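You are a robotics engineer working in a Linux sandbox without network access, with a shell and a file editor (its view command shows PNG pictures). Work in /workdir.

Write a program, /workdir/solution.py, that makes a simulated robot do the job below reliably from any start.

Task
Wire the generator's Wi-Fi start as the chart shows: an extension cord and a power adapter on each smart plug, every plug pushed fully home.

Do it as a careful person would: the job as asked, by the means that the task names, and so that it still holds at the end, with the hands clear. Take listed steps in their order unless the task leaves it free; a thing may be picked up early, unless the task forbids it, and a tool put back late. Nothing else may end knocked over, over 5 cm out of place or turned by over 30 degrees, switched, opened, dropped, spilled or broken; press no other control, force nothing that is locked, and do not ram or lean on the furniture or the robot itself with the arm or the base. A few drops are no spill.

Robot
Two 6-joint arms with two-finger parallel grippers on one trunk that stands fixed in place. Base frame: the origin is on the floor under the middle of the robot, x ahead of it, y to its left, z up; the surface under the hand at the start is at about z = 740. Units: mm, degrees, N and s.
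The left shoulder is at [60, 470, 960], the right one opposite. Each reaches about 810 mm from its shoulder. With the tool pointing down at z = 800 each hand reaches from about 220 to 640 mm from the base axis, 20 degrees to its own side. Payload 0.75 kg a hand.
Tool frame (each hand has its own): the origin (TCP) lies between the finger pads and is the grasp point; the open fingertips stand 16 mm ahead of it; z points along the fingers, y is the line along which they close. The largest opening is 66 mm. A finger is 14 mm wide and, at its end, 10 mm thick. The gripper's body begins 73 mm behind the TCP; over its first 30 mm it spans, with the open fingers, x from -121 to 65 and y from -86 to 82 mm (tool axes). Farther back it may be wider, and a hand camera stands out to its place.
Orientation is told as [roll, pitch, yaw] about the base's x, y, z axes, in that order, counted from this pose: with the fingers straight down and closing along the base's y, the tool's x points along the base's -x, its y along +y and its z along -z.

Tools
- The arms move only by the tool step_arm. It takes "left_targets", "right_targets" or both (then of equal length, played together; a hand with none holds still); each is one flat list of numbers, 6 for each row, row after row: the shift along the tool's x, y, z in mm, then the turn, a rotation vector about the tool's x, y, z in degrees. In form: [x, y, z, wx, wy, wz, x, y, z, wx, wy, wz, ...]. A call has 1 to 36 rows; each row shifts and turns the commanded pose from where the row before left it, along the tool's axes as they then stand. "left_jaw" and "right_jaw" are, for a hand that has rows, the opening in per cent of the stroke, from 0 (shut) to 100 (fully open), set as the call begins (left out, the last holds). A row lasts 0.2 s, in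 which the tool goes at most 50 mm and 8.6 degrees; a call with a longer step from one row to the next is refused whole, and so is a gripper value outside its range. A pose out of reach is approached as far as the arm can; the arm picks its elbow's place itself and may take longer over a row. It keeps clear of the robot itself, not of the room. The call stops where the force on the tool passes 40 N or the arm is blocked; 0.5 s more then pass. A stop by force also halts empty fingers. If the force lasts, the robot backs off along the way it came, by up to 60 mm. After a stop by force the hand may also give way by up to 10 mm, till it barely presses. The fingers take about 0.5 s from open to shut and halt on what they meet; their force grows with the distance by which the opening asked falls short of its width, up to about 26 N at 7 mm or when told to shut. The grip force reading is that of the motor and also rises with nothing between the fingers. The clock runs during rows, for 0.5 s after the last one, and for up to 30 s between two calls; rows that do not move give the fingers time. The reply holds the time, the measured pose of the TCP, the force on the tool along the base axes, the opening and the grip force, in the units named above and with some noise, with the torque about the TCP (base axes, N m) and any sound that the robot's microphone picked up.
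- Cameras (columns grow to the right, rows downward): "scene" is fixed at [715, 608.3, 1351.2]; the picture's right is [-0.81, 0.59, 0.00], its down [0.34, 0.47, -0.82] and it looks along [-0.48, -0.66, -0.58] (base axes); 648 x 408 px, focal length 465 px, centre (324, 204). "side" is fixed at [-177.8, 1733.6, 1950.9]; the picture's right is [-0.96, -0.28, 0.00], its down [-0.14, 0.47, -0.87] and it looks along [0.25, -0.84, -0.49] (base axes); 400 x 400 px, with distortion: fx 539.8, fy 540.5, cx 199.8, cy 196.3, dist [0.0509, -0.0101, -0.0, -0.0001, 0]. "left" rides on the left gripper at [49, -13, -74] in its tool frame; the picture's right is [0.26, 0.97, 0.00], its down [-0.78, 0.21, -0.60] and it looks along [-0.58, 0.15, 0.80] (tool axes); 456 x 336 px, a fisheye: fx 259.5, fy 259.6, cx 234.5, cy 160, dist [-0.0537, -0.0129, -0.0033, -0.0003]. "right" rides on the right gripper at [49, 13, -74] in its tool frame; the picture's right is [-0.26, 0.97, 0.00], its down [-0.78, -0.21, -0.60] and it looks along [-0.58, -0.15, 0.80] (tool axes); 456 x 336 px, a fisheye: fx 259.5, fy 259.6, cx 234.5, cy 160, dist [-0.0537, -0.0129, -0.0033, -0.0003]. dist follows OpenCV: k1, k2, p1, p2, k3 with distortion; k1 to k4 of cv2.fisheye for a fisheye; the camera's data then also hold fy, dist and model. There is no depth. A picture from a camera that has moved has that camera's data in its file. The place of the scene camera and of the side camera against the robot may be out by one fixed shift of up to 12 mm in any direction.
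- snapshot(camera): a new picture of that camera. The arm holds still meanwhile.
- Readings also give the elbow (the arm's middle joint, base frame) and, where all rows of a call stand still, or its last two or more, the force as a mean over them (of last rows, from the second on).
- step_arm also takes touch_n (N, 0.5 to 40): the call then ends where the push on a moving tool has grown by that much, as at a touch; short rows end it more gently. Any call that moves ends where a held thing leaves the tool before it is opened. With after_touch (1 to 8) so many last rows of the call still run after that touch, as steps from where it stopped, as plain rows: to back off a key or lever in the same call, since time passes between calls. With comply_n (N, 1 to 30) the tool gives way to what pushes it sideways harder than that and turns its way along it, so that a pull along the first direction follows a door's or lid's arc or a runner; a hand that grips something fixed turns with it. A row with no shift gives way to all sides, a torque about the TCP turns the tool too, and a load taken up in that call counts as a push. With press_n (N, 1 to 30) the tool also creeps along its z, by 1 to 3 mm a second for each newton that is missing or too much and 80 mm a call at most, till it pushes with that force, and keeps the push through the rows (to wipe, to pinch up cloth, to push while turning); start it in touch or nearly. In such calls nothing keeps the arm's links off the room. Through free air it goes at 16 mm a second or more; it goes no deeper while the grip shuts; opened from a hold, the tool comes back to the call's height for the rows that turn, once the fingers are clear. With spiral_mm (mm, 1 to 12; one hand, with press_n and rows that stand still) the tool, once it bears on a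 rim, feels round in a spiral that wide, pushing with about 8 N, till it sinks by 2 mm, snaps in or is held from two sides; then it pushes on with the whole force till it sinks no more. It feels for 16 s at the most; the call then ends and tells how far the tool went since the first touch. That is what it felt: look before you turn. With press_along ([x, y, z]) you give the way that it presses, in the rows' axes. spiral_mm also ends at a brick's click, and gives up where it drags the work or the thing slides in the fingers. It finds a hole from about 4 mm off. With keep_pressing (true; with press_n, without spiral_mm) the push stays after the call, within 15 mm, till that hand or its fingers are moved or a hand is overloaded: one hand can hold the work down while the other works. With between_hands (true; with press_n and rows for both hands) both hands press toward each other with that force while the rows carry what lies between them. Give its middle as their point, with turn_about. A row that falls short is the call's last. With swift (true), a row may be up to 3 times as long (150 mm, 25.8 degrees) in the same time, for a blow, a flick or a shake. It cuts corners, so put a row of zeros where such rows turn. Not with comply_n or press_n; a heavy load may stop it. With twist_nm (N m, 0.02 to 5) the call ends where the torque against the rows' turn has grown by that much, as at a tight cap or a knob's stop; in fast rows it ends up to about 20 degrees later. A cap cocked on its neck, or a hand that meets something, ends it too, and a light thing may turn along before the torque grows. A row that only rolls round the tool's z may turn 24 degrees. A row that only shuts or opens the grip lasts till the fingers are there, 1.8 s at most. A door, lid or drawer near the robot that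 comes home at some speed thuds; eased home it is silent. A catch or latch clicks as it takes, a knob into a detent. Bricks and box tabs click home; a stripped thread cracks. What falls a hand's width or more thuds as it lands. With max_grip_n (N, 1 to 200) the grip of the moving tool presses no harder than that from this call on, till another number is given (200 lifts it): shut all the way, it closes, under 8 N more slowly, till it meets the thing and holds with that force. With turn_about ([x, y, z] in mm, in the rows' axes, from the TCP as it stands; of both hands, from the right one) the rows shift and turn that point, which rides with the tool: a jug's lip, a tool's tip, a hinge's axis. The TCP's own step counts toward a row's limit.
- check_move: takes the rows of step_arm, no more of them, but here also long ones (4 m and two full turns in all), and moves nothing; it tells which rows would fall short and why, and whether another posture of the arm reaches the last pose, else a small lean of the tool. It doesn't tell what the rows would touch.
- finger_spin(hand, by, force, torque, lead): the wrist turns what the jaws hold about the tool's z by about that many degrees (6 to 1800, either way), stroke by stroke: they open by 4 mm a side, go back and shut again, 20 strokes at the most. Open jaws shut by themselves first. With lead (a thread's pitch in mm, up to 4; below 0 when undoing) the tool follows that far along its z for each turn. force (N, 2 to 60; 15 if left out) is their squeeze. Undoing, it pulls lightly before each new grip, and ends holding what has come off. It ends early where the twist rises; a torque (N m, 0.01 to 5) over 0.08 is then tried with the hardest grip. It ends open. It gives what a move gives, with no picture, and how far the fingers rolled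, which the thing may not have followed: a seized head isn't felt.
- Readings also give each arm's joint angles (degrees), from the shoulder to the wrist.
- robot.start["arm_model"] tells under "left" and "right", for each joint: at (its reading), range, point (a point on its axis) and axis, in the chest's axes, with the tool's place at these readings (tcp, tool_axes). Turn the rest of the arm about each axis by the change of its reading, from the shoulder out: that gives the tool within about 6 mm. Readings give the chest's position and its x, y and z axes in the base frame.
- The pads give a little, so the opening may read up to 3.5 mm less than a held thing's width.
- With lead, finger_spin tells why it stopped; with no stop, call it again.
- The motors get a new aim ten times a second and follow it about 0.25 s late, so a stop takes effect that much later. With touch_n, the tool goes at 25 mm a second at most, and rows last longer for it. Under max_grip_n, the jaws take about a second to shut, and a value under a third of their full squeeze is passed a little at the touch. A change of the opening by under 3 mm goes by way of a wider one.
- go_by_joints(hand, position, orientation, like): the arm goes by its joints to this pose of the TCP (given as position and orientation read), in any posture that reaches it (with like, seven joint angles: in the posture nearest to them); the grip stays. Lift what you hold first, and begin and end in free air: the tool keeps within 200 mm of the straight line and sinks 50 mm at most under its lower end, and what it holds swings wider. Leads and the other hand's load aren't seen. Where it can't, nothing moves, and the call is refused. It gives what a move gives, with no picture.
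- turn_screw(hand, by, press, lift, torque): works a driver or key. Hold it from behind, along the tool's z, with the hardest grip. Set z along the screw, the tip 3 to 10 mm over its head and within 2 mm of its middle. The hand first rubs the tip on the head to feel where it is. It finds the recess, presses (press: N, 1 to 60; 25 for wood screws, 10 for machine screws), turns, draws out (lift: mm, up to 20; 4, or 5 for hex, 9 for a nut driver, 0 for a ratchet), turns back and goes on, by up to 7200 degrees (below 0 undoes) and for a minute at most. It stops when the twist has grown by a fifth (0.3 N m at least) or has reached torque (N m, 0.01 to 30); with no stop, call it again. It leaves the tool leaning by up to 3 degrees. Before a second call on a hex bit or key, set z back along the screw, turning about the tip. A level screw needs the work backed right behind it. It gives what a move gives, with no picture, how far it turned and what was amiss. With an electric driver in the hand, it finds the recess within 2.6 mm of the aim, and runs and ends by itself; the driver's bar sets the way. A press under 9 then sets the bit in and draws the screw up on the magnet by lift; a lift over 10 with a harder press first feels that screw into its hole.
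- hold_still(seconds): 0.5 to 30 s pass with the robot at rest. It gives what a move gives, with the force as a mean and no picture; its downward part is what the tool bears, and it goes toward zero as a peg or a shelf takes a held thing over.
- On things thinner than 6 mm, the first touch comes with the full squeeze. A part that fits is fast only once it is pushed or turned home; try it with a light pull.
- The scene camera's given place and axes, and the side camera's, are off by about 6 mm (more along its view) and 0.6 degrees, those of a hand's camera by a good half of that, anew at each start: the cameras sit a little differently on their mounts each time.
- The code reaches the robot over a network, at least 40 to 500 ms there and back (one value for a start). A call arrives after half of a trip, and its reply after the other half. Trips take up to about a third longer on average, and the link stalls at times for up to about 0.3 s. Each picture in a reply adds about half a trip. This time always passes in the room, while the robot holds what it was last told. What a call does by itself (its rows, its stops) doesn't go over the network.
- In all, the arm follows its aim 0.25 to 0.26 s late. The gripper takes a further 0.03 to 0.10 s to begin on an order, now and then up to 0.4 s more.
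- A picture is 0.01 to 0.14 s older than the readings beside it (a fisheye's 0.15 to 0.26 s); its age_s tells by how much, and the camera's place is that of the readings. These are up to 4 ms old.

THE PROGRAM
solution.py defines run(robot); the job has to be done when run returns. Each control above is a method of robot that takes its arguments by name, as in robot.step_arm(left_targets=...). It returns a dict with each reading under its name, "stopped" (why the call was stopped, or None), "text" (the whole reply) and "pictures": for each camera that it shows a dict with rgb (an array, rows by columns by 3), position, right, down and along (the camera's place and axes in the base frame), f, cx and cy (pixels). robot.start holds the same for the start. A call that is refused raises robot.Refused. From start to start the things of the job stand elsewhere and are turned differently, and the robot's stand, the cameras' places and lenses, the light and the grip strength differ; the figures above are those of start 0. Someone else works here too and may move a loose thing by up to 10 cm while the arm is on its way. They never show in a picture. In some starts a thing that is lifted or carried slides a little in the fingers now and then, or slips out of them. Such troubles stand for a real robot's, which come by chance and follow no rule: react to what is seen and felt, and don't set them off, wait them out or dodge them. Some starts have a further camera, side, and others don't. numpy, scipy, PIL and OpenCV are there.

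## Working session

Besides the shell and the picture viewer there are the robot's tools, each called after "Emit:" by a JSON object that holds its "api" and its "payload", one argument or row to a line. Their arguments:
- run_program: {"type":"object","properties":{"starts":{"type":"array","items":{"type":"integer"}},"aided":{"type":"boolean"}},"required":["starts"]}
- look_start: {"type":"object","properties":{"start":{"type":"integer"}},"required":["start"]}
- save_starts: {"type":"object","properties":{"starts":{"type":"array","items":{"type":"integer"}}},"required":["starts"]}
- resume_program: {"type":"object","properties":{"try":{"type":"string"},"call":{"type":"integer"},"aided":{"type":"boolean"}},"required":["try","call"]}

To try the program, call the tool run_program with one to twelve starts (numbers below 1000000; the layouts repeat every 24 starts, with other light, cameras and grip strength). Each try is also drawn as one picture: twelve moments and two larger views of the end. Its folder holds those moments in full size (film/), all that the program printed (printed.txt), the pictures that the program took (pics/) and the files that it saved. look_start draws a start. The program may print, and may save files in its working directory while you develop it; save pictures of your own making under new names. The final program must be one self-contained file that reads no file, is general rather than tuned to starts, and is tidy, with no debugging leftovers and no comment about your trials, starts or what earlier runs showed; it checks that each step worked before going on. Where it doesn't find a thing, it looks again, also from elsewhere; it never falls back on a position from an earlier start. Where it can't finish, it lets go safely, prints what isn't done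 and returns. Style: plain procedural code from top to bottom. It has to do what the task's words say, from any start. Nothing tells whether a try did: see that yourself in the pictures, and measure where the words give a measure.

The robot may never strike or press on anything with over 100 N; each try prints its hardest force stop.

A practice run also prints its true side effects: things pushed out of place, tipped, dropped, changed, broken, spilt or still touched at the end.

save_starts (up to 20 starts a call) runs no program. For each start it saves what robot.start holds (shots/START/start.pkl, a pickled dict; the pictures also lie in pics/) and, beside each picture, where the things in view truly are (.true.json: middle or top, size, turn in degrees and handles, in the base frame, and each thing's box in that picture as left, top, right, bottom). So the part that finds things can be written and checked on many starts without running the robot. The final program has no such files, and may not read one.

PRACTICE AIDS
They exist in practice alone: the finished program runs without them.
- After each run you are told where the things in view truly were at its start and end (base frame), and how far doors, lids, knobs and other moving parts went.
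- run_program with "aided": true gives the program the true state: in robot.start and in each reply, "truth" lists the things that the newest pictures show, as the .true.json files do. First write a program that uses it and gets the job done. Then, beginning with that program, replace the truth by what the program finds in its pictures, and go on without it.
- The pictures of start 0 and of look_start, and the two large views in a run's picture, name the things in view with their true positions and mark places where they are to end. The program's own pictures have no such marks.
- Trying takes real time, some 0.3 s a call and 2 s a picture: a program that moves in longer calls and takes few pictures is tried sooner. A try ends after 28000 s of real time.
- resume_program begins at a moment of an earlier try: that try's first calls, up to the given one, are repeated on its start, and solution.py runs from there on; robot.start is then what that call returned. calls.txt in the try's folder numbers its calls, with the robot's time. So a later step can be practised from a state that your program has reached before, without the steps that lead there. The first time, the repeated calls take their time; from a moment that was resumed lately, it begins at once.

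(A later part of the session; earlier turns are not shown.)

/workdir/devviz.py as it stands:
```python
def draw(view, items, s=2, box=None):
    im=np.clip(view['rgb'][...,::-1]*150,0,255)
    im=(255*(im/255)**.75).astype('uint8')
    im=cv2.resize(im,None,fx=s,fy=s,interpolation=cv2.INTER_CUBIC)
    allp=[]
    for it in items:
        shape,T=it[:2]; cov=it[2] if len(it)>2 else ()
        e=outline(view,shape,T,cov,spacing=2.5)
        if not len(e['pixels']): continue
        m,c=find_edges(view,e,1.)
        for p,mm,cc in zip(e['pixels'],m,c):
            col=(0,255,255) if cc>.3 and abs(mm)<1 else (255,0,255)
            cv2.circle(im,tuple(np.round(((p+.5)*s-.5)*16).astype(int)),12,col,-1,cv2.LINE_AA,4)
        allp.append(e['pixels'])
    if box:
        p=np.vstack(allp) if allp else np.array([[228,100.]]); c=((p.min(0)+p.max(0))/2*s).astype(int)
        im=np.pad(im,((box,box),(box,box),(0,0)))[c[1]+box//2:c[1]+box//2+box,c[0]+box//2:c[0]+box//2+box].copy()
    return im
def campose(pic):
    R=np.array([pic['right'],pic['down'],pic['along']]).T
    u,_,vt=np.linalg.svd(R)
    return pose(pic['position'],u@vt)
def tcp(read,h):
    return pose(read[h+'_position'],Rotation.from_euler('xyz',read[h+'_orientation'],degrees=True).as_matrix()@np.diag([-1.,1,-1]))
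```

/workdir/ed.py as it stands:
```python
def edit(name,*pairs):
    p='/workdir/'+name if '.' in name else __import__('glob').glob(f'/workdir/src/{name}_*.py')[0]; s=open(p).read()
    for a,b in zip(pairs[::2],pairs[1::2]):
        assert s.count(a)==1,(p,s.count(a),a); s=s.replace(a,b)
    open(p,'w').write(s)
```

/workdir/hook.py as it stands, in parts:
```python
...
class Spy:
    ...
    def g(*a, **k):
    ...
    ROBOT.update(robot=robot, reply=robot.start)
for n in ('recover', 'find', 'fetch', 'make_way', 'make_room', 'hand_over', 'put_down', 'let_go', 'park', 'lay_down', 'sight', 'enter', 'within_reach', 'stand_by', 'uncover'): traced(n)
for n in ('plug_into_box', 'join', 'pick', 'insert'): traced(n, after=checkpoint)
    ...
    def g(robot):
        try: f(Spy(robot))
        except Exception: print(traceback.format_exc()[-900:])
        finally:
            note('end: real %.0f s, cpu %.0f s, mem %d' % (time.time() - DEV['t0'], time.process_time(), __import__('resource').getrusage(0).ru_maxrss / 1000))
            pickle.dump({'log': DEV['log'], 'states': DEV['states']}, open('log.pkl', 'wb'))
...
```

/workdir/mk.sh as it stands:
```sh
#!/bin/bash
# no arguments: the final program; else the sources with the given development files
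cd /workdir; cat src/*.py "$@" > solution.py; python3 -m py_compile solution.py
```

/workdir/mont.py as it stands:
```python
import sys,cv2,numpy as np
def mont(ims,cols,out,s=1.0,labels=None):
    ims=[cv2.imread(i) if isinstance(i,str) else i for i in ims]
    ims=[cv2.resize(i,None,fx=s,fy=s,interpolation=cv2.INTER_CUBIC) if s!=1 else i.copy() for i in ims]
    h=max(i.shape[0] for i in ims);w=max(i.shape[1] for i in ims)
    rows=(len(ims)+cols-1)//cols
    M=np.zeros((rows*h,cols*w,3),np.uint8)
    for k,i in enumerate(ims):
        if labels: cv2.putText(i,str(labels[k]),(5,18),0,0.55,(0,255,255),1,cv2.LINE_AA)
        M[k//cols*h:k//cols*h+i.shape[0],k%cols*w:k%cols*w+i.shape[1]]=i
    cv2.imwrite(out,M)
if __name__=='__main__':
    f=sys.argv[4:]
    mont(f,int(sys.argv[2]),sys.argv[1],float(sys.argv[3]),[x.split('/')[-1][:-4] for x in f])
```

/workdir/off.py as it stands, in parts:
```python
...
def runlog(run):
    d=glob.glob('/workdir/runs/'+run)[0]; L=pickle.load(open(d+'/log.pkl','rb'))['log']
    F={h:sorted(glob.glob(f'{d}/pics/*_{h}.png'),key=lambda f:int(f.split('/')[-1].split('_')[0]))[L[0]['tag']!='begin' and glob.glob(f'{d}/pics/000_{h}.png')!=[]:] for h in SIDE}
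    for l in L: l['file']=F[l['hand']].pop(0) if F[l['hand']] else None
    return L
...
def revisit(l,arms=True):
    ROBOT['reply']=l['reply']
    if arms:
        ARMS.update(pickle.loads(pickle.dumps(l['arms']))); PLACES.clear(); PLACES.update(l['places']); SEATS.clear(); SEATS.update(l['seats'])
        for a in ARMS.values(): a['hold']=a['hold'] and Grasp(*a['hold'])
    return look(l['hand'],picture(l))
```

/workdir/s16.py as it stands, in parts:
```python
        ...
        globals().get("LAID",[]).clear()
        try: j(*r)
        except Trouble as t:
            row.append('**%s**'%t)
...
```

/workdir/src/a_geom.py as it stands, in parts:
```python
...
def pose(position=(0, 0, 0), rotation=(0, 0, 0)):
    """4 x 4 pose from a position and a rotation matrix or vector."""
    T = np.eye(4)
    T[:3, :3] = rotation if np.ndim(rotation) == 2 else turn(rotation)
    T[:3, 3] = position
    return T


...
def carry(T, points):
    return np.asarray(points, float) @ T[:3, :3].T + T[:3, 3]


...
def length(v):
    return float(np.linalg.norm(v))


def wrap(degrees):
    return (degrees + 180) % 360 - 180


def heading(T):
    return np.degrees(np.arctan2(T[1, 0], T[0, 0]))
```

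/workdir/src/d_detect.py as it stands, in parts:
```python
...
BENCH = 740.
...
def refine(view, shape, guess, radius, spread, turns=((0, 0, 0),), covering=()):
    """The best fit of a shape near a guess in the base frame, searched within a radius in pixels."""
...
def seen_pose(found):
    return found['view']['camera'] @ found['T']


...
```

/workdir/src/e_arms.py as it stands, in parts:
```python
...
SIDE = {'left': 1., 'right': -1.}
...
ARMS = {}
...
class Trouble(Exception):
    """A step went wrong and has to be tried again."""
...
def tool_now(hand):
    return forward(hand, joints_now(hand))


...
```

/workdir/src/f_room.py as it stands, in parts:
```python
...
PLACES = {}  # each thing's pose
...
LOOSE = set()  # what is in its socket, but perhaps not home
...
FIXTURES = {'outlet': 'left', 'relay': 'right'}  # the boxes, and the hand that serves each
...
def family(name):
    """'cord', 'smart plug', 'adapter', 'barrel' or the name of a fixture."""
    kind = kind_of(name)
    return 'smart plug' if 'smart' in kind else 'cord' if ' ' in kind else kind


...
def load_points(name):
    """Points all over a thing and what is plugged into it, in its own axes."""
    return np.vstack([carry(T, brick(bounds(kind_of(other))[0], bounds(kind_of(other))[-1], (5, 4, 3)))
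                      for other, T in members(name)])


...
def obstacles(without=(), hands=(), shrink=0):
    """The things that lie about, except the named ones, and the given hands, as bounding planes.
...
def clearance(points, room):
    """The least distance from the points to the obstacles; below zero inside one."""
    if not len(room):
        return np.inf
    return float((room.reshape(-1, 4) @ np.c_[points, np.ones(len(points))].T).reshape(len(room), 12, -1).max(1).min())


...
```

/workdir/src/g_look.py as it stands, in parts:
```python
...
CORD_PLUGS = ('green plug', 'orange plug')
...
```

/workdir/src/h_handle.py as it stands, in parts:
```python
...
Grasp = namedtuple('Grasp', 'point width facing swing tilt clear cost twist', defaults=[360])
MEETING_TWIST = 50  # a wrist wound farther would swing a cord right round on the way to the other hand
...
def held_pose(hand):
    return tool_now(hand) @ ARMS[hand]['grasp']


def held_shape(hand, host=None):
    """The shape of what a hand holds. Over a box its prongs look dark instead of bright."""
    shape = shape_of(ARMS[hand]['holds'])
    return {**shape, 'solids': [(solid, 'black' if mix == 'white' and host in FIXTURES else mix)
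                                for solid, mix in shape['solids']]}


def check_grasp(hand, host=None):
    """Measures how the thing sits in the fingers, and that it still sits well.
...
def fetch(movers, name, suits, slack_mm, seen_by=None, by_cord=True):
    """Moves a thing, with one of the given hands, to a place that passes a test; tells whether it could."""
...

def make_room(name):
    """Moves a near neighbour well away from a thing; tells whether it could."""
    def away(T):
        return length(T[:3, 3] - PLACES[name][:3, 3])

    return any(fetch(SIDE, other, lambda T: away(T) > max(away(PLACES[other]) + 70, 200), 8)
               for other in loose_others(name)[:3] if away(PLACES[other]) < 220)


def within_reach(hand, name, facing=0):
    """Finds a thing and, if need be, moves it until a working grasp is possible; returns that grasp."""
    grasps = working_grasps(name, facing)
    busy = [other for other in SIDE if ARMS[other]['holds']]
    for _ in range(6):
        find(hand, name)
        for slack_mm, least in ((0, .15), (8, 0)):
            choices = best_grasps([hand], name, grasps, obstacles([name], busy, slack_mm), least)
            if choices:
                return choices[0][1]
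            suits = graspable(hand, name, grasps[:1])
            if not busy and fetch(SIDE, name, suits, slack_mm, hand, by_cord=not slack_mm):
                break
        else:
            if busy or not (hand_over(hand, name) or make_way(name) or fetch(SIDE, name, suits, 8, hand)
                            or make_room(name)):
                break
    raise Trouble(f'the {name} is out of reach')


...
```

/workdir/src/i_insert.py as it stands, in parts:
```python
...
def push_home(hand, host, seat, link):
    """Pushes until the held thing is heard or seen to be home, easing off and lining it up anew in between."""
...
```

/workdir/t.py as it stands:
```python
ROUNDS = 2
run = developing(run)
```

```bash
cd /workdir && python3 - <<'E'
from ed import edit
edit('h',
'''    most = MEETING_TWIST if corded and family(name) != 'barrel' and name not in CORD_PLUGS else 360
    return [Grasp(point, width, facing, swing, tilt, clear, abs(swing) * width / 300 + cost, most)
''','''    most = CORDED_TWIST if corded else 360
    return [Grasp(point, width, facing, swing, tilt, clear, abs(swing) * width / 300 + cost, most)
''',
"MEETING_TWIST = 50  # a wrist wound farther would swing a cord right round on the way to the other hand",
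"CORDED_TWIST = 50  # a wrist wound farther would have to swing a cord the long way round",
"    turns = (0, 15, -15, 30, -30) + (() if corded else (60, -60, 90, -90, 135, -135, 180))",
"    turns = (0, 15, -15, 30, -30) + ((45, -45) if corded else (60, -60, 90, -90, 135, -135, 180))",
'''    """Measures how the thing sits in the fingers, and that it still sits well.
    At the host it has been measured before, and is taken to have shifted only if that clearly fits better."""
    arm, view, shape = ARMS[hand], look(hand), held_shape(hand, host)
    found = refine(view, shape, held_pose(hand), 16, (4, 4, 4, 2, 2, 2))
    if host:
        steady = refine(view, shape, held_pose(hand), 0, (2, 2, 1, 1, 1, 1))
        found = steady if steady['match'] > found['match'] - .08 else found
''','''    """Measures how the thing sits in the fingers, where it may have slid or pivoted, and that it still sits well.
    At the host it has been measured before, and is taken to have shifted only if that fits better."""
    arm, view, shape = ARMS[hand], look(hand), held_shape(hand, host)
    pivots = [tool_now(hand) @ pose((0, 0, 8), (0, angle, 0)) @ pose((0, 0, -8)) for angle in range(-12, 13, 4)]
    found = max((refine(view, shape, T @ arm['grasp'], 16, (4, 4, 4, 2, 2, 2)) for T in pivots),
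                key=lambda found: found['match'])
    found = refine(view, shape, seen_pose(found), 0, (4, 4, 4, 2, 2, 2))
    if host:
        steady = refine(view, shape, held_pose(hand), 0, (2, 2, 1, 1, 1, 1))
        found = steady if steady['match'] > found['match'] - .025 else found
''')
edit('i',"MEETING_TWIST","CORDED_TWIST",
"np.array((0, .6 * (host in FIXTURES)))","np.array((0, .9 * (host in FIXTURES)))",
'''        push_home(hand, box, seat, link)
    leave_in_box''','''        push_home(hand, box, seat, link)
    if name in LOOSE:
        raise Trouble(f'the {name} does not go home')
    leave_in_box''')
edit('g',"for x in (320, 500) for y in (0, 170, 340)]","for x in (320, 450, 580) for y in (0, 170, 340)]")
edit('j',"ROUNDS = 2","ROUNDS = 3")
E
echo "run = developing(run)" > t.py
cat > s42.py <<'E'
# new check_grasp against the old result, on logged pictures
exec(open('off.py').read())
np.set_printoptions(precision=1)
lean=lambda g:np.degrees(np.arcsin(g[2,0]))
_look=look
for r in sys.argv[1].split(','):
  L=runlog(r); row=[]
  for i,l in enumerate(L):
    if l['tag']!='check_grasp': continue
    h=l['hand']; n=l['arms'][h]['holds']
    look=_look; view=revisit(l); arm=ARMS[h]; look=lambda h:view
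    nxt=L[i+1]; first=L[i-1]['tag']=='sight'
    host=None if first else 'outlet' if n in CORD_PLUGS else 'relay' if 'barrel' in n else 'x'
    old=nxt['arms'][h]['grasp']; later=[m for m in L[i+1:i+60] if m['tag']=='measure']; end=[]
    for m in later:
        if m['arms'][h]['holds']!=n: break
        end=m['arms'][h]['grasp']
    try: check_grasp(h,host); G=arm['grasp']; row.append('%s%s %+.0f(%+.0f)'%(n[:2]+n.split()[-1][:2] if 'smart' not in n else 'SM','' if first else '*',lean(G)-lean(old),lean(end)-lean(old) if len(end) else 99))
    except Trouble as t: row.append('!!'+str(t))
  print(r[4:],*row,sep='; ')
E
(python3 s42.py 036_start48,036_start49,036_start50,036_start51 > /tmp/q0 & python3 s42.py 036_start52,036_start53,036_start54,036_start56,036_start57 > /tmp/q1; wait); cat /tmp/q0 /tmp/q1
```

```text
start48; STba +0(-0); STba* +0(-0); STba +0(-0); STba* +0(-0); STad -0(-0); SM -0(+0); STad* +0(-0); SM* +0(+0); SM -0(-0); grso -0(-0); SM* +0(-0); grso* +0(-0); STad +0(+1); SM +0(+0); STad* +0(+1); SM* +0(+0); SM +0(-0); orso -0(-0); SM* +0(-0); orso* +0(-0); orpl +1(+0); orpl* +0(+0); grpl -0(-0); grpl* +0(-0)
start49; STba +0(-0); STba* +7(+0); STba +3(+0); STba* +0(+0); STad -0(+0); SM +0(+0); STad* +0(+0); SM* +0(+0); SM -0(-0); grso -0(-0); SM* +0(-0); grso* +0(-0); STad -0(+1); SM +0(+0); STad* +0(+1); SM* +0(+0); SM -0(-1); orso -0(-0); SM* +0(-0); orso* +0(-0); orpl +0(-0); orpl* +0(+0); grpl -0(-0); grpl* +0(-0)
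start50; STba -0(+0); STba* +0(+0); STba +4(-0); STba* -4(-0); STad -0(+2); SM -0(-0); STad* +0(+2); SM* +0(+0); SM -0(-0); grso -0(+0); SM* +0(-0); grso* +0(+0); STad -0(+1); SM +0(+0); STad* +0(+1); SM* +0(+0); SM -0(-0); orso -0(-0); SM* +0(-0); orso* +0(-0); orpl +0(+6); !!the orange plug has shifted in the fingers; orpl +0(-0); orpl* +0(+0); grpl -0(+1); grpl* +5(+0)
start51; STba +0(-0); STba* +0(-0); STba +4(-0); STba* +0(-0); STad -0(+1); SM -0(+0); STad* +0(+0); SM* +0(+0); SM -0(-0); grso -2(-2); SM* +0(-0); grso* +0(-2); STad -0(+1); SM +0(+0); STad* +0(+1); SM* +0(+0); SM -0(-0); orso -0(-0); SM* +0(-0); orso* +0(-0); orpl +0(-0); orpl* +0(-0); grpl +0(+2); grpl* -7(+4); grpl +1(+0); grpl* +0(+0)
start52; STba +3(+0); STba* +0(+0); STba -3(-0); STba* -4(-0); STad +0(+0); SM +0(-0); STad* +0(+0); SM* +0(-0); SM +0(-3); grso -0(+0); SM* +0(-0); grso* +0(+0); STad +0(+1); SM +0(+0); STad* +0(+1); SM* +0(+0); SM +0(-0); orso -0(+0); SM* +0(-0); orso* +0(+0); orpl +0(-0); orpl* +0(+0); grpl -0(-0); grpl* +0(+0)
start53; STba +4(-0); STba* +0(-0); STba +4(-0); STba* +0(-0); STad +0(-0); SM -0(+0); STad* +0(-0); SM* +0(+0); SM -0(-0); grso -0(+0); SM* +0(-0); grso* +0(+0); STad -0(+0); SM -0(+0); STad* +0(+0); SM* +0(+0); SM -0(-0); orso -0(-0); SM* +0(-0); orso* +0(-0); orpl +0(-0); orpl* +0(-0); grpl +0(-0); grpl* +0(-0)
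start54; STba -3(+0); STba* +3(+0); STba +0(+0); STba* +0(+0); STad -0(+0); SM +0(-0); STad* +0(+0); SM* +0(-0); SM -0(-0); grso -2(-0); SM* +0(-0); grso* +0(-0); STad +0(+1); SM +0(+0); STad* +0(+1); SM* +0(+0); SM -0(-1); orso -0(-0); SM* +0(-0); orso* +0(-0); orpl +0(-0); orpl* +0(-0); grpl +0(-0); grpl* +0(-0)
start56; STba -2(-0); STba* +0(-0); STba +4(-0); STba* +0(-0); STad -0(+0); SM +0(+0); STad* +0(+1); SM* +0(+0); SM -0(-0); grso +0(+1); SM* +0(-0); grso* +0(+1); STad +0(+0); SM -0(+0); STad* +0(-0); SM* +0(+1); SM +0(-1); orso +0(-0); SM* +0(-0); orso* +0(-0); orpl +0(-0); orpl* +0(-0); grpl -0(-1); grpl* +0(-1)
start57; STba +4(+0); STba* +0(-0); STba -3(-0); STba* +0(-0); STad +0(+0); SM +0(+0); STad* +0(+0); SM* +0(+0); SM -0(-0); grso -0(-0); SM* +0(-0); grso* +0(+0); STad +0(+0); SM +0(-0); STad* +0(+0); SM* +0(+0); SM +0(-0); orso +0(+1); SM* +0(-0); orso* +0(+1); orpl +0(-0); orpl* +0(+0); grpl -0(+2); grpl* +0(+2); !!the green plug has shifted in the fingers
```

```bash
cd /workdir && python3 - <<'E'
from ed import edit
edit('h',
'''    pivots = [tool_now(hand) @ pose((0, 0, 8), (0, angle, 0)) @ pose((0, 0, -8)) for angle in range(-12, 13, 4)]
    found = max((refine(view, shape, T @ arm['grasp'], 16, (4, 4, 4, 2, 2, 2)) for T in pivots),
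                key=lambda found: found['match'])
    found = refine(view, shape, seen_pose(found), 0, (4, 4, 4, 2, 2, 2))
''','''    pivots = range(-12, 13, 3) if family(arm['holds']) == 'cord' else [0]
    guesses = [tool_now(hand) @ pose((0, 0, 8), (0, angle, 0)) @ pose((0, 0, -8)) @ arm['grasp'] for angle in pivots]
    found = max((refine(view, shape, T, 16, (4, 4, 4, 2, 2, 2)) for T in guesses), key=lambda found: found['match'])
''',"found['match'] - .025 else found","found['match'] - (.025 if len(pivots) > 1 else .08) else found")
E
cat > s43.py <<'E'
# virtual: plugs at odd headings before the last two jobs
import sys; sys.argv=['',sys.argv[1],'9']
src=open('s16.py').read().replace("        try: j(*r)\n","""        if n in CORD_PLUGS or 'socket' in n:
            rng=np.random.default_rng(s*7+len(n))
            for _ in range(50):
                T=pose((*(PLACES[n][:2,3]+rng.normal(0,30,2)),BENCH+10.5),(0,0,rng.uniform(-70,0) if rng.random()<.7 else rng.uniform(-220,-140)))
                if clearance(carry(T,load_points(n)),obstacles([n]))>3 and T[0,3]>290: PLACES[n]=T; row.append('[%s %d]'%(n,heading(T))); break
        try: j(*r)
""")
exec(src)
E
(timeout 550 python3 s43.py '[1,3,4,5,6,8,18]' > /tmp/q0 & timeout 550 python3 s43.py '[9,10,12,13,19,20,22]' > /tmp/q1; wait); cat /tmp/q0 /tmp/q1 | sed 's/fetch /f/g; s/ by / /g'
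```

```text
1 31s fr STOP barrel; (STOP barrel 156); [green socket -65]; fr redS; fr STOP adapter; [or socket -33]; fl or socket; (or socket 205); meet or socket [ -44. -121.   60.]; (redS 103); [or plug -64]; [green plug -44]; fl green plug
3 20s [green socket -15]; fl green socket; (green socket 112); meet green socket [-13. -91.  60.]; fr redS; (redS 215); (redS 63); [or socket -24]; fl or socket; (or socket 162); meet or socket [-48. -63.  40.]; (redS 62); [or plug -47]; [green plug -36]; fr redS; (redS 63); fl green plug
4 16s (greenS 56); [green socket -47]; fl green socket; (greenS 120); fr redS; (redS 98); (redS 56); [or socket -151]; [or plug -48]; [green plug -36]; fl redS; fl green plug
5 16s [green socket -156]; fr redS; (redS 104); [or socket -33]; fl or socket; (or socket 94); (redS 100); [or plug -158]; fl or plug; (or plug 139); [green plug -155]
6 7s [green socket -20]; fl green socket; (green socket 180); meet green socket [-45. -92.  60.]; (greenS 107); fr redS; [or socket -144]; [or plug -48]; [green plug -69]; fl green plug
8 13s fr STOP barrel; (STOP barrel 116); [green socket -17]; fl green socket; (green socket 149); meet green socket [ -66. -146.   40.]; fl redS; (redS 80); [or socket -39]; fl or socket; [or plug -49]; [green plug -26]; fl redS; (redS 63); fl green plug
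18 4s [green socket -32]; fl green socket; fr redS; (redS 72); [or socket -64]; [or plug -45]; fl or plug; [green plug -43]; fl green plug
9 145s [green socket -37]; fl green socket; (green socket 139); fr redS; (redS 208); fr STOP adapter; [or socket -2]; fr greenS; fl or plug; (or plug 140); fr greenS; (greenS 120); fr green plug; (green plug 233); fr redS; (redS 80); fr greenS; (greenS 80); **the or socket is out of reach**; [or plug -23]; fl or plug; [green plug 153]; fr green plug; (green plug 144); fr green plug; (green plug 180)
10 3s fr STOP barrel; (STOP barrel 134); [green socket -1]; fl green socket; (green socket 72); meet green socket [ -36. -145.   60.]; (greenS 72); fr redS; fr STOP adapter; [or socket -48]; fl or socket; meet or socket [-44. -61.  40.]; [or plug -21]; fl or plug; [green plug -28]; fl redS; (redS 64); fl green plug
12 6s fr STOP barrel; (STOP barrel 134); fr START adapter; [green socket -17]; fl green socket; (green socket 177); meet green socket [ -66. -146.   40.]; (greenS 141); fr STOP adapter; [or socket 153]; fl or socket; (or socket 269); meet or socket [  59. -104.   60.]; (redS 200); [or plug -12]; fl or plug; (or plug 114); [green plug -7]; fl green plug; (green plug 124)
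13 2s fr STOP barrel; (STOP barrel 113); [green socket -64]; (greenS 107); fl redS; (redS 161); [or socket -61]; meet or socket [-43. -61.  60.]; [or plug -174]; fl or plug; (or plug 158); [green plug 169]
19 8s fr STOP barrel; (STOP barrel 114); [green socket -16]; fl green socket; (green socket 180); meet green socket [-13. -91.  60.]; (greenS 145); fl redS; (redS 96); (redS 63); [or socket -19]; fl or socket; (or socket 67); [or plug -63]; [green plug -143]
20 8s fr STOP barrel; (STOP barrel 82); fr greenS; [green socket -27]; fl green socket; (greenS 80); fr redS; [or socket -10]; fl or socket; (or socket 51); meet or socket [-70. -89.  40.]; [or plug -3]; fl or plug; (or plug 191); [green plug 166]
22 10s fr STOP barrel; (STOP barrel 99); [green socket 158]; fr redS; [or socket -13]; fl or socket; (or socket 132); meet or socket [-42. -90.  60.]; (redS 82); [or plug -144]; fl redS; (redS 72); fl green plug; (green plug 128); fr redS; (redS 101); **the or plug is out of reach**; [green plug -67]; fl green plug; (green plug 95)
```

```bash
cd /workdir && python3 - <<'E'
from ed import edit
edit('h','''def make_room(name):''','''def bring_closer(hand, name, facing):
    """Moves a thing at least part of the way to where a hand works best; tells whether it could."""
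    def awkward(T):
        return length(T[:2, 3] - (410, 90 * SIDE[hand])) + 2 * abs(wrap(heading(T) + facing + 100 * SIDE[hand]))

    return fetch(SIDE, name, lambda T: awkward(T) < awkward(PLACES[name]) - 70, 8, hand)


def make_room(name):''',"                            or make_room(name)):","                            or bring_closer(hand, name, facing) or make_room(name)):")
edit('hook.py',"'make_way',","'make_way', 'bring_closer',")
E
(timeout 550 python3 s43.py '[22]' > /tmp/q0; timeout 300 python3 s16.py '[7,15]' 9 >> /tmp/q0) & timeout 550 python3 s43.py '[9]' > /tmp/q1; wait; cat /tmp/q0 /tmp/q1 | sed 's/fetch /f/g; s/ by / /g'; ./mk.sh hook.py t.py && cp -r src old/src_037
```

```text
22 28s fr STOP barrel; (STOP barrel 99); [green socket 158]; fr redS; [or socket -13]; fl or socket; (or socket 132); meet or socket [-42. -90.  60.]; (redS 82); [or plug -144]; fl redS; (redS 72); fl green plug; (green plug 128); fr redS; (redS 101); **the or plug is out of reach**; [green plug -67]; fl green plug; (green plug 95)
7 54s fr STOP barrel; (STOP barrel 113); fr START adapter; (greenS 106); fr redS; (redS 65); (redS 82); fr or socket; (or socket 244); (redS 128); fr or plug; (or plug 68); fr or plug; (or plug 254)
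15 3s fr STOP barrel; (STOP barrel 134); fr STOP adapter; fl or plug; (or plug 119); fl or socket; (or socket 161); meet or socket [ -90. -155.   60.]; (redS 140); fr redS; (redS 89)
9 75s [green socket -37]; fl green socket; (green socket 139); fr redS; (redS 208); fr STOP adapter; [or socket -2]; fr greenS; fl or socket; fl or socket; (or socket 143); [or plug -23]; fl or plug; [green plug -1]; fl redS; (redS 100); fl green plug; fl green plug; (green plug 134)
```

Emit:
{"api": "run_program", "payload": {
  "starts": [81,79,58,83,60,61,62,63,64]
}}

```text
start 81: the program ran to its end; ended at 2197 s after 997 calls; force stops 4, the hardest at 41 N; side effects: none; picture: runs/037_start81/film.png
truly, at the start (base frame, mm): short orange extension cord middle [329.0, 220.0, 744.0]; short orange cord socket middle [374.0, 74.0, 750.0], turned -152.0 degrees; short orange cord plug middle [430.0, 96.0, 750.0], turned -152.0 degrees; short green extension cord middle [332.0, 131.0, 755.0]; short green cord socket middle [286.0, -11.0, 750.0], turned 172.0 degrees; short green cord plug middle [344.0, -28.0, 750.0], turned 172.0 degrees; adapter lead middle [489.0, -323.0, 743.0]; power adapter middle [523.0, -179.0, 755.0], turned 6.0 degrees; barrel plug middle [587.0, -170.0, 746.0], turned 6.0 degrees; adapter lead middle [263.0, -470.0, 743.0]; power adapter middle [311.0, -302.0, 755.0], turned -27.0 degrees; barrel plug middle [369.0, -328.0, 746.0], turned -27.0 degrees; green taped smart plug middle [362.0, -116.0, 755.0], turned 167.0 degrees; red taped smart plug middle [500.0, -97.0, 755.0], turned 178.0 degrees; wiring chart middle [761.0, -157.0, 873.0], turned -89.0 degrees
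truly, at the end (base frame, mm): short orange extension cord middle [580.0, 248.0, 932.0]; short orange cord socket middle [587.0, 262.0, 767.0], turned 80.0 degrees; short orange cord plug middle [549.0, 182.0, 798.0], turned 90.0 degrees; short green extension cord middle [443.0, 177.0, 840.0]; short green cord socket middle [368.0, 30.0, 757.0], turned 156.0 degrees; short green cord plug middle [547.0, 119.0, 797.0], turned 90.0 degrees; adapter lead middle [432.0, -333.0, 759.0]; power adapter middle [454.0, -181.0, 755.0], turned 1.0 degrees; barrel plug middle [550.0, -339.0, 791.0], turned 59.0 degrees; adapter lead middle [387.0, -312.0, 758.0]; power adapter middle [336.0, -42.0, 755.0], turned -24.0 degrees; barrel plug middle [550.0, -401.0, 791.0], turned 150.0 degrees; red taped smart plug middle [448.0, -139.0, 755.0], turned -179.0 degrees; green taped smart plug middle [349.0, -2.0, 756.0], turned 156.0 degrees
Trouble: something is in the way at the orange socket.
Trouble: something is in the way at the orange socket.
Trouble: something is in the way at the orange socket.
Trouble: stopped in row 6 (left hand): the force on the tool passed its limit at 41 N (the readings are from after the stop); the commanded pose is now the measured one.
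Trouble: stopped in row 1 (left hand): the force on the tool passed its limit at 40 N (the readings are from after the stop); the commanded pose is now the measured one.
Trouble: stopped in row 1 (left hand): the force on the tool passed its limit at 40 N (the readings are from after the stop); the commanded pose is now the measured one.
Trouble: the orange socket is nowhere to be seen.
Trouble: the orange socket is nowhere to be seen.
Trouble: the orange socket is nowhere to be seen.
Trouble: stopped in row 1 (left hand): the force on the tool passed its limit at 40 N (the readings are from after the stop); the commanded pose is now the measured one.
Trouble: something is in the way at the green plug.
Trouble: the orange socket is nowhere to be seen.
Trouble: the orange socket is nowhere to be seen.
Trouble: the orange socket is nowhere to be seen.
Not plugged in: orange socket.

start 79: the program ran to its end; ended at 1782 s after 800 calls; force stops 0; side effects: none; picture: runs/037_start79/film.png
truly, at the start (base frame, mm): short orange extension cord middle [497.0, 77.0, 749.0]; short orange cord socket middle [520.0, -22.0, 750.0], turned 158.0 degrees; short orange cord plug middle [573.0, -51.0, 750.0], turned 159.0 degrees; short green extension cord middle [372.0, 163.0, 745.0]; short green cord socket middle [272.0, 47.0, 750.0], turned 150.0 degrees; short green cord plug middle [320.0, 11.0, 750.0], turned 150.0 degrees; adapter lead middle [447.0, -414.0, 743.0]; power adapter middle [449.0, -244.0, 755.0], turned -3.0 degrees; barrel plug middle [513.0, -245.0, 746.0], turned -3.0 degrees; adapter lead middle [242.0, -466.0, 741.0]; power adapter middle [292.0, -298.0, 755.0], turned -27.0 degrees; barrel plug middle [350.0, -325.0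, 746.0], turned -27.0 degrees; green taped smart plug middle [346.0, -77.0, 755.0], turned -171.0 degrees; red taped smart plug middle [468.0, -105.0, 755.0], turned 149.0 degrees
truly, at the end (base frame, mm): short orange extension cord middle [481.0, 141.0, 779.0]; short orange cord socket middle [532.0, -17.0, 756.0], turned 171.0 degrees; short orange cord plug middle [548.0, 181.0, 797.0], turned 91.0 degrees; short green extension cord middle [482.0, 207.0, 824.0]; short green cord socket middle [389.0, 65.0, 757.0], turned 155.0 degrees; short green cord plug middle [548.0, 120.0, 798.0], turned 90.0 degrees; adapter lead middle [444.0, -304.0, 758.0]; power adapter middle [519.0, -95.0, 755.0], turned -9.0 degrees; barrel plug middle [550.0, -339.0, 791.0], turned 60.0 degrees; adapter lead middle [389.0, -287.0, 758.0]; power adapter middle [355.0, -7.0, 755.0], turned -25.0 degrees; barrel plug middle [550.0, -401.0, 792.0], turned 59.0 degrees; green taped smart plug middle [369.0, 33.0, 756.0], turned 155.0 degrees; red taped smart plug middle [521.0, -53.0, 755.0], turned 171.0 degrees
Trouble: the orange plug is out of reach.
Trouble: the green plug is out of reach.
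Trouble: something is in the way at the green plug.
Trouble: something is in the way at the green plug.
Everything is plugged in.

start 58: the program ran to its end; ended at 1505 s after 691 calls; force stops 0; side effects: none; picture: runs/037_start58/film.png
truly, at the start (base frame, mm): short orange extension cord middle [434.0, 332.0, 746.0]; short orange cord socket middle [456.0, 178.0, 750.0], turned -161.0 degrees; short orange cord plug middle [517.0, 196.0, 750.0], turned -161.0 degrees; short green extension cord middle [399.0, 365.0, 768.0]; short green cord socket middle [316.0, 238.0, 754.0], turned 63.0 degrees; short green cord plug middle [374.0, 211.0, 756.0], turned 80.0 degrees; adapter lead middle [502.0, -319.0, 743.0]; power adapter middle [488.0, -165.0, 755.0], turned 19.0 degrees; barrel plug middle [548.0, -141.0, 746.0], turned 19.0 degrees; adapter lead middle [396.0, -408.0, 743.0]; power adapter middle [338.0, -242.0, 755.0], turned 9.0 degrees; barrel plug middle [401.0, -230.0, 746.0], turned 9.0 degrees; green taped smart plug middle [437.0, -22.0, 755.0], turned 176.0 degrees; red taped smart plug middle [541.0, -1.0, 755.0], turned -174.0 degrees; wiring chart middle [731.0, 24.0, 873.0], turned -102.0 degrees
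truly, at the end (base frame, mm): short orange extension cord middle [527.0, 318.0, 787.0]; short orange cord socket middle [512.0, 131.0, 755.0], turned -176.0 degrees; short orange cord plug middle [598.0, 282.0, 797.0], turned 91.0 degrees; short green extension cord middle [647.0, 304.0, 837.0]; short green cord socket middle [505.0, 241.0, 772.0], turned 124.0 degrees; short green cord plug middle [598.0, 219.0, 797.0], turned 90.0 degrees; adapter lead middle [512.0, -208.0, 761.0]; power adapter middle [517.0, 52.0, 755.0], turned 4.0 degrees; barrel plug middle [600.0, -239.0, 791.0], turned 75.0 degrees; adapter lead middle [478.0, -92.0, 760.0]; power adapter middle [440.0, 197.0, 758.0], turned -56.0 degrees; barrel plug middle [600.0, -301.0, 791.0], turned 75.0 degrees; green taped smart plug middle [472.0, 225.0, 765.0], turned 124.0 degrees; red taped smart plug middle [509.0, 94.0, 755.0], turned -176.0 degrees
solution.py:322: RuntimeWarning: Mean of empty slice.
  'loops': numbers[shown], 'share': shown.mean()}
  ret = ret.dtype.type(ret / rcount)
Trouble: the green plug is not where it was.
Trouble: something is in the way at the green plug.
Trouble: something is in the way at the green plug.
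Trouble: something is in the way at the green plug.
Trouble: something is in the way at the green plug.
Everything is plugged in.

start 83: the program ran to its end; ended at 1186 s after 586 calls; force stops 0; side effects: none; picture: runs/037_start83/film.png
truly, at the start (base frame, mm): short orange extension cord middle [422.0, 247.0, 747.0]; short orange cord socket middle [479.0, 106.0, 751.0], turned -147.0 degrees; short orange cord plug middle [530.0, 129.0, 750.0], turned -147.0 degrees; short green extension cord middle [391.0, 127.0, 745.0]; short green cord socket middle [302.0, 5.0, 750.0], turned 158.0 degrees; short green cord plug middle [354.0, -32.0, 750.0], turned 155.0 degrees; adapter lead middle [510.0, -468.0, 743.0]; power adapter middle [462.0, -300.0, 755.0], turned 5.0 degrees; barrel plug middle [526.0, -291.0, 746.0], turned 5.0 degrees; adapter lead middle [400.0, -328.0, 743.0]; power adapter middle [392.0, -195.0, 755.0], turned 37.0 degrees; barrel plug middle [441.0, -154.0, 746.0], turned 37.0 degrees; green taped smart plug middle [456.0, -81.0, 755.0], turned 178.0 degrees; red taped smart plug middle [540.0, -66.0, 755.0], turned -175.0 degrees; wiring chart middle [741.0, -105.0, 873.0], turned -86.0 degrees
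truly, at the end (base frame, mm): short orange extension cord middle [541.0, 289.0, 804.0]; short orange cord socket middle [498.0, 115.0, 757.0], turned 171.0 degrees; short orange cord plug middle [598.0, 231.0, 797.0], turned 90.0 degrees; short green extension cord middle [525.0, 248.0, 820.0]; short green cord socket middle [438.0, 96.0, 757.0], turned 159.0 degrees; short green cord plug middle [598.0, 170.0, 797.0], turned 91.0 degrees; adapter lead middle [491.0, -217.0, 760.0]; power adapter middle [486.0, 36.0, 756.0], turned -9.0 degrees; barrel plug middle [600.0, -289.0, 791.0], turned 74.0 degrees; adapter lead middle [470.0, -245.0, 762.0]; power adapter middle [410.0, 22.0, 755.0], turned -21.0 degrees; barrel plug middle [600.0, -351.0, 792.0], turned 134.0 degrees; green taped smart plug middle [420.0, 64.0, 756.0], turned 159.0 degrees; red taped smart plug middle [487.0, 79.0, 755.0], turned 171.0 degrees
Trouble: the START barrel is not seen at the relay.
Everything is plugged in.

start 60: the program ran to its end; ended at 880 s after 453 calls; force stops 0; side effects: none; picture: runs/037_start60/film.png
truly, at the start (base frame, mm): short orange extension cord middle [457.0, 276.0, 745.0]; short orange cord socket middle [427.0, 132.0, 750.0], turned 173.0 degrees; short orange cord plug middle [485.0, 117.0, 750.0], turned 173.0 degrees; short green extension cord middle [339.0, 312.0, 745.0]; short green cord socket middle [272.0, 175.0, 750.0], turned 165.0 degrees; short green cord plug middle [328.0, 152.0, 750.0], turned 165.0 degrees; adapter lead middle [454.0, -273.0, 743.0]; power adapter middle [436.0, -115.0, 755.0], turned 16.0 degrees; barrel plug middle [497.0, -95.0, 746.0], turned 16.0 degrees; adapter lead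 middle [240.0, -427.0, 740.0]; power adapter middle [301.0, -263.0, 755.0], turned -31.0 degrees; barrel plug middle [357.0, -294.0, 746.0], turned -31.0 degrees; green taped smart plug middle [350.0, -23.0, 755.0], turned 174.0 degrees; red taped smart plug middle [500.0, 11.0, 755.0], turned -178.0 degrees
truly, at the end (base frame, mm): short orange extension cord middle [506.0, 354.0, 810.0]; short orange cord socket middle [474.0, 194.0, 755.0], turned 166.0 degrees; short orange cord plug middle [549.0, 281.0, 797.0], turned 90.0 degrees; short green extension cord middle [474.0, 294.0, 817.0]; short green cord socket middle [388.0, 139.0, 757.0], turned 158.0 degrees; short green cord plug middle [547.0, 220.0, 797.0], turned 90.0 degrees; adapter lead middle [472.0, -172.0, 763.0]; power adapter middle [454.0, 117.0, 755.0], turned -14.0 degrees; barrel plug middle [550.0, -239.0, 792.0], turned 74.0 degrees; adapter lead middle [405.0, -210.0, 755.0]; power adapter middle [359.0, 65.0, 755.0], turned -22.0 degrees; barrel plug middle [550.0, -301.0, 791.0], turned 149.0 degrees; red taped smart plug middle [460.0, 160.0, 756.0], turned 166.0 degrees; green taped smart plug middle [370.0, 106.0, 756.0], turned 158.0 degrees
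Everything is plugged in.

start 61: the program ran to its end; ended at 908 s after 503 calls; force stops 0; side effects: none; picture: runs/037_start61/film.png
truly, at the start (base frame, mm): short orange extension cord middle [504.0, 298.0, 747.0]; short orange cord socket middle [457.0, 157.0, 750.0], turned 168.0 degrees; short orange cord plug middle [515.0, 137.0, 750.0], turned 168.0 degrees; short green extension cord middle [421.0, 265.0, 745.0]; short green cord socket middle [313.0, 157.0, 750.0], turned 146.0 degrees; short green cord plug middle [358.0, 118.0, 750.0], turned 146.0 degrees; adapter lead middle [499.0, -277.0, 743.0]; power adapter middle [495.0, -108.0, 755.0], turned 0.0 degrees; barrel plug middle [559.0, -105.0, 746.0], turned 0.0 degrees; adapter lead middle [327.0, -389.0, 743.0]; power adapter middle [355.0, -216.0, 755.0], turned -20.0 degrees; barrel plug middle [416.0, -236.0, 746.0], turned -20.0 degrees; green taped smart plug middle [390.0, -2.0, 755.0], turned 178.0 degrees; red taped smart plug middle [582.0, 5.0, 755.0], turned 155.0 degrees
truly, at the end (base frame, mm): short orange extension cord middle [534.0, 349.0, 817.0]; short orange cord socket middle [478.0, 187.0, 756.0], turned 160.0 degrees; short orange cord plug middle [598.0, 281.0, 797.0], turned 90.0 degrees; short green extension cord middle [507.0, 289.0, 820.0]; short green cord socket middle [409.0, 136.0, 756.0], turned 155.0 degrees; short green cord plug middle [597.0, 220.0, 797.0], turned 90.0 degrees; adapter lead middle [461.0, -157.0, 758.0]; power adapter middle [452.0, 112.0, 755.0], turned -20.0 degrees; barrel plug middle [600.0, -239.0, 791.0], turned 77.0 degrees; adapter lead middle [431.0, -206.0, 758.0]; power adapter middle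 [377.0, 64.0, 755.0], turned -24.0 degrees; barrel plug middle [600.0, -301.0, 793.0], turned 76.0 degrees; red taped smart plug middle [461.0, 154.0, 756.0], turned 160.0 degrees; green taped smart plug middle [390.0, 104.0, 756.0], turned 155.0 degrees
Everything is plugged in.

start 62: the program ran to its end; ended at 861 s after 450 calls; force stops 0; side effects: none; picture: runs/037_start62/film.png
truly, at the start (base frame, mm): short orange extension cord middle [474.0, 167.0, 745.0]; short orange cord socket middle [379.0, 47.0, 750.0], turned 153.0 degrees; short orange cord plug middle [429.0, 13.0, 750.0], turned 153.0 degrees; short green extension cord middle [393.0, 331.0, 745.0]; short green cord socket middle [339.0, 188.0, 750.0], turned 170.0 degrees; short green cord plug middle [397.0, 171.0, 750.0], turned 170.0 degrees; adapter lead middle [463.0, -297.0, 743.0]; power adapter middle [475.0, -122.0, 755.0], turned -14.0 degrees; barrel plug middle [538.0, -136.0, 746.0], turned -14.0 degrees; adapter lead middle [295.0, -436.0, 741.0]; power adapter middle [349.0, -269.0, 755.0], turned -29.0 degrees; barrel plug middle [407.0, -298.0, 746.0], turned -29.0 degrees; green taped smart plug middle [513.0, 59.0, 755.0], turned 178.0 degrees; red taped smart plug middle [608.0, 18.0, 755.0], turned -177.0 degrees; wiring chart middle [772.0, 4.0, 873.0], turned -93.0 degrees
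truly, at the end (base frame, mm): short orange extension cord middle [524.0, 311.0, 793.0]; short orange cord socket middle [518.0, 121.0, 755.0], turned -176.0 degrees; short orange cord plug middle [598.0, 281.0, 797.0], turned 91.0 degrees; short green extension cord middle [533.0, 310.0, 827.0]; short green cord socket middle [405.0, 189.0, 757.0], turned 139.0 degrees; short green cord plug middle [598.0, 219.0, 797.0], turned 91.0 degrees; adapter lead middle [493.0, -198.0, 759.0]; power adapter middle [525.0, 42.0, 755.0], turned 5.0 degrees; barrel plug middle [600.0, -239.0, 791.0], turned 75.0 degrees; adapter lead middle [425.0, -147.0, 759.0]; power adapter middle [353.0, 129.0, 755.0], turned -41.0 degrees; barrel plug middle [600.0, -301.0, 791.0], turned 74.0 degrees; green taped smart plug middle [377.0, 164.0, 756.0], turned 139.0 degrees; red taped smart plug middle [516.0, 84.0, 755.0], turned -175.0 degrees
Everything is plugged in.

start 63: the program ran to its end; ended at 3153 s after 1470 calls; force stops 0; side effects: rig orange cord plug on the floor; picture: runs/037_start63/film.png
truly, at the start (base frame, mm): short orange extension cord middle [506.0, 305.0, 748.0]; short orange cord socket middle [528.0, 158.0, 750.0], turned 0.0 degrees; short orange cord plug middle [557.0, 162.0, 750.0], turned 29.0 degrees; short green extension cord middle [433.0, 281.0, 747.0]; short green cord socket middle [351.0, 150.0, 750.0], turned 160.0 degrees; short green cord plug middle [412.0, 122.0, 751.0], turned 160.0 degrees; adapter lead middle [501.0, -343.0, 743.0]; power adapter middle [473.0, -190.0, 755.0], turned 24.0 degrees; barrel plug middle [530.0, -162.0, 746.0], turned 24.0 degrees; adapter lead middle [395.0, -333.0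, 743.0]; power adapter middle [331.0, -169.0, 755.0], turned 10.0 degrees; barrel plug middle [394.0, -155.0, 746.0], turned 10.0 degrees; green taped smart plug middle [419.0, 0.0, 755.0], turned -147.0 degrees; red taped smart plug middle [512.0, 4.0, 755.0], turned -172.0 degrees; wiring chart middle [717.0, -52.0, 873.0], turned -76.0 degrees
truly, at the end (base frame, mm): short orange extension cord middle [156.0, -67.0, 223.0]; short orange cord socket middle [220.0, -54.0, 431.0], turned 150.0 degrees; short orange cord plug middle [269.0, -63.0, 34.0], turned 38.0 degrees; short green extension cord middle [362.0, 363.0, 747.0]; short green cord socket middle [353.0, 210.0, 755.0], turned 178.0 degrees; short green cord plug middle [206.0, 329.0, 726.0], turned 98.0 degrees; adapter lead middle [367.0, -116.0, 733.0]; power adapter middle [239.0, -55.0, 508.0], turned 151.0 degrees; barrel plug middle [599.0, -238.0, 792.0], turned 74.0 degrees; adapter lead middle [442.0, -156.0, 756.0]; power adapter middle [351.0, 130.0, 755.0], turned -2.0 degrees; barrel plug middle [601.0, -301.0, 793.0], turned 74.0 degrees; green taped smart plug middle [347.0, 173.0, 755.0], turned 178.0 degrees
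Trouble: the hand does not settle over the orange socket.
Trouble: the orange plug is nowhere to be seen.
Trouble: the orange plug is nowhere to be seen.
Trouble: the orange plug is nowhere to be seen.
Trouble: the green plug is nowhere to be seen.
Trouble: the green plug is nowhere to be seen.
Trouble: the green plug is nowhere to be seen.
Trouble: the orange plug is nowhere to be seen.
Trouble: the orange plug is nowhere to be seen.
Trouble: the orange plug is nowhere to be seen.
Trouble: the green plug is nowhere to be seen.
Trouble: the green plug is nowhere to be seen.
Trouble: the green plug is nowhere to be seen.
Trouble: the orange plug is nowhere to be seen.
Trouble: the orange plug is nowhere to be seen.
Trouble: the orange plug is nowhere to be seen.
Trouble: the green plug is nowhere to be seen.
Trouble: the green plug is nowhere to be seen.
Trouble: the green plug is nowhere to be seen.
Not plugged in: orange plug, green plug.

start 64: the program ran to its end; ended at 1252 s after 521 calls; force stops 1, the hardest at 40 N; side effects: none; picture: runs/037_start64/film.png
truly, at the start (base frame, mm): short orange extension cord middle [389.0, 165.0, 745.0]; short orange cord socket middle [310.0, 37.0, 750.0], turned 163.0 degrees; short orange cord plug middle [362.0, 5.0, 750.0], turned 160.0 degrees; short green extension cord middle [342.0, 300.0, 746.0]; short green cord socket middle [314.0, 146.0, 750.0], turned -177.0 degrees; short green cord plug middle [413.0, 151.0, 757.0], turned -166.0 degrees; adapter lead middle [491.0, -386.0, 743.0]; power adapter middle [448.0, -231.0, 755.0], turned 23.0 degrees; barrel plug middle [506.0, -204.0, 746.0], turned 23.0 degrees; adapter lead middle [379.0, -255.0, 743.0]; power adapter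 middle [335.0, -85.0, 755.0], turned 4.0 degrees; barrel plug middle [399.0, -78.0, 746.0], turned 4.0 degrees; green taped smart plug middle [460.0, -50.0, 755.0], turned -159.0 degrees; red taped smart plug middle [586.0, 1.0, 755.0], turned -156.0 degrees
truly, at the end (base frame, mm): short orange extension cord middle [530.0, 345.0, 806.0]; short orange cord socket middle [517.0, 175.0, 756.0], turned -172.0 degrees; short orange cord plug middle [597.0, 282.0, 797.0], turned 90.0 degrees; short green extension cord middle [516.0, 281.0, 813.0]; short green cord socket middle [446.0, 113.0, 756.0], turned 163.0 degrees; short green cord plug middle [598.0, 220.0, 797.0], turned 90.0 degrees; adapter lead middle [513.0, -164.0, 761.0]; power adapter middle [529.0, 97.0, 755.0], turned 8.0 degrees; barrel plug middle [600.0, -239.0, 791.0], turned 73.0 degrees; adapter lead middle [450.0, -230.0, 757.0]; power adapter middle [423.0, 37.0, 755.0], turned -17.0 degrees; barrel plug middle [600.0, -301.0, 792.0], turned 74.0 degrees; green taped smart plug middle [430.0, 79.0, 756.0], turned 163.0 degrees; red taped smart plug middle [518.0, 138.0, 755.0], turned -172.0 degrees
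Trouble: stopped in row 1 (left hand): the force on the tool passed its limit at 40 N (the readings are from after the stop); the commanded pose is now the measured one.
Everything is plugged in.
```

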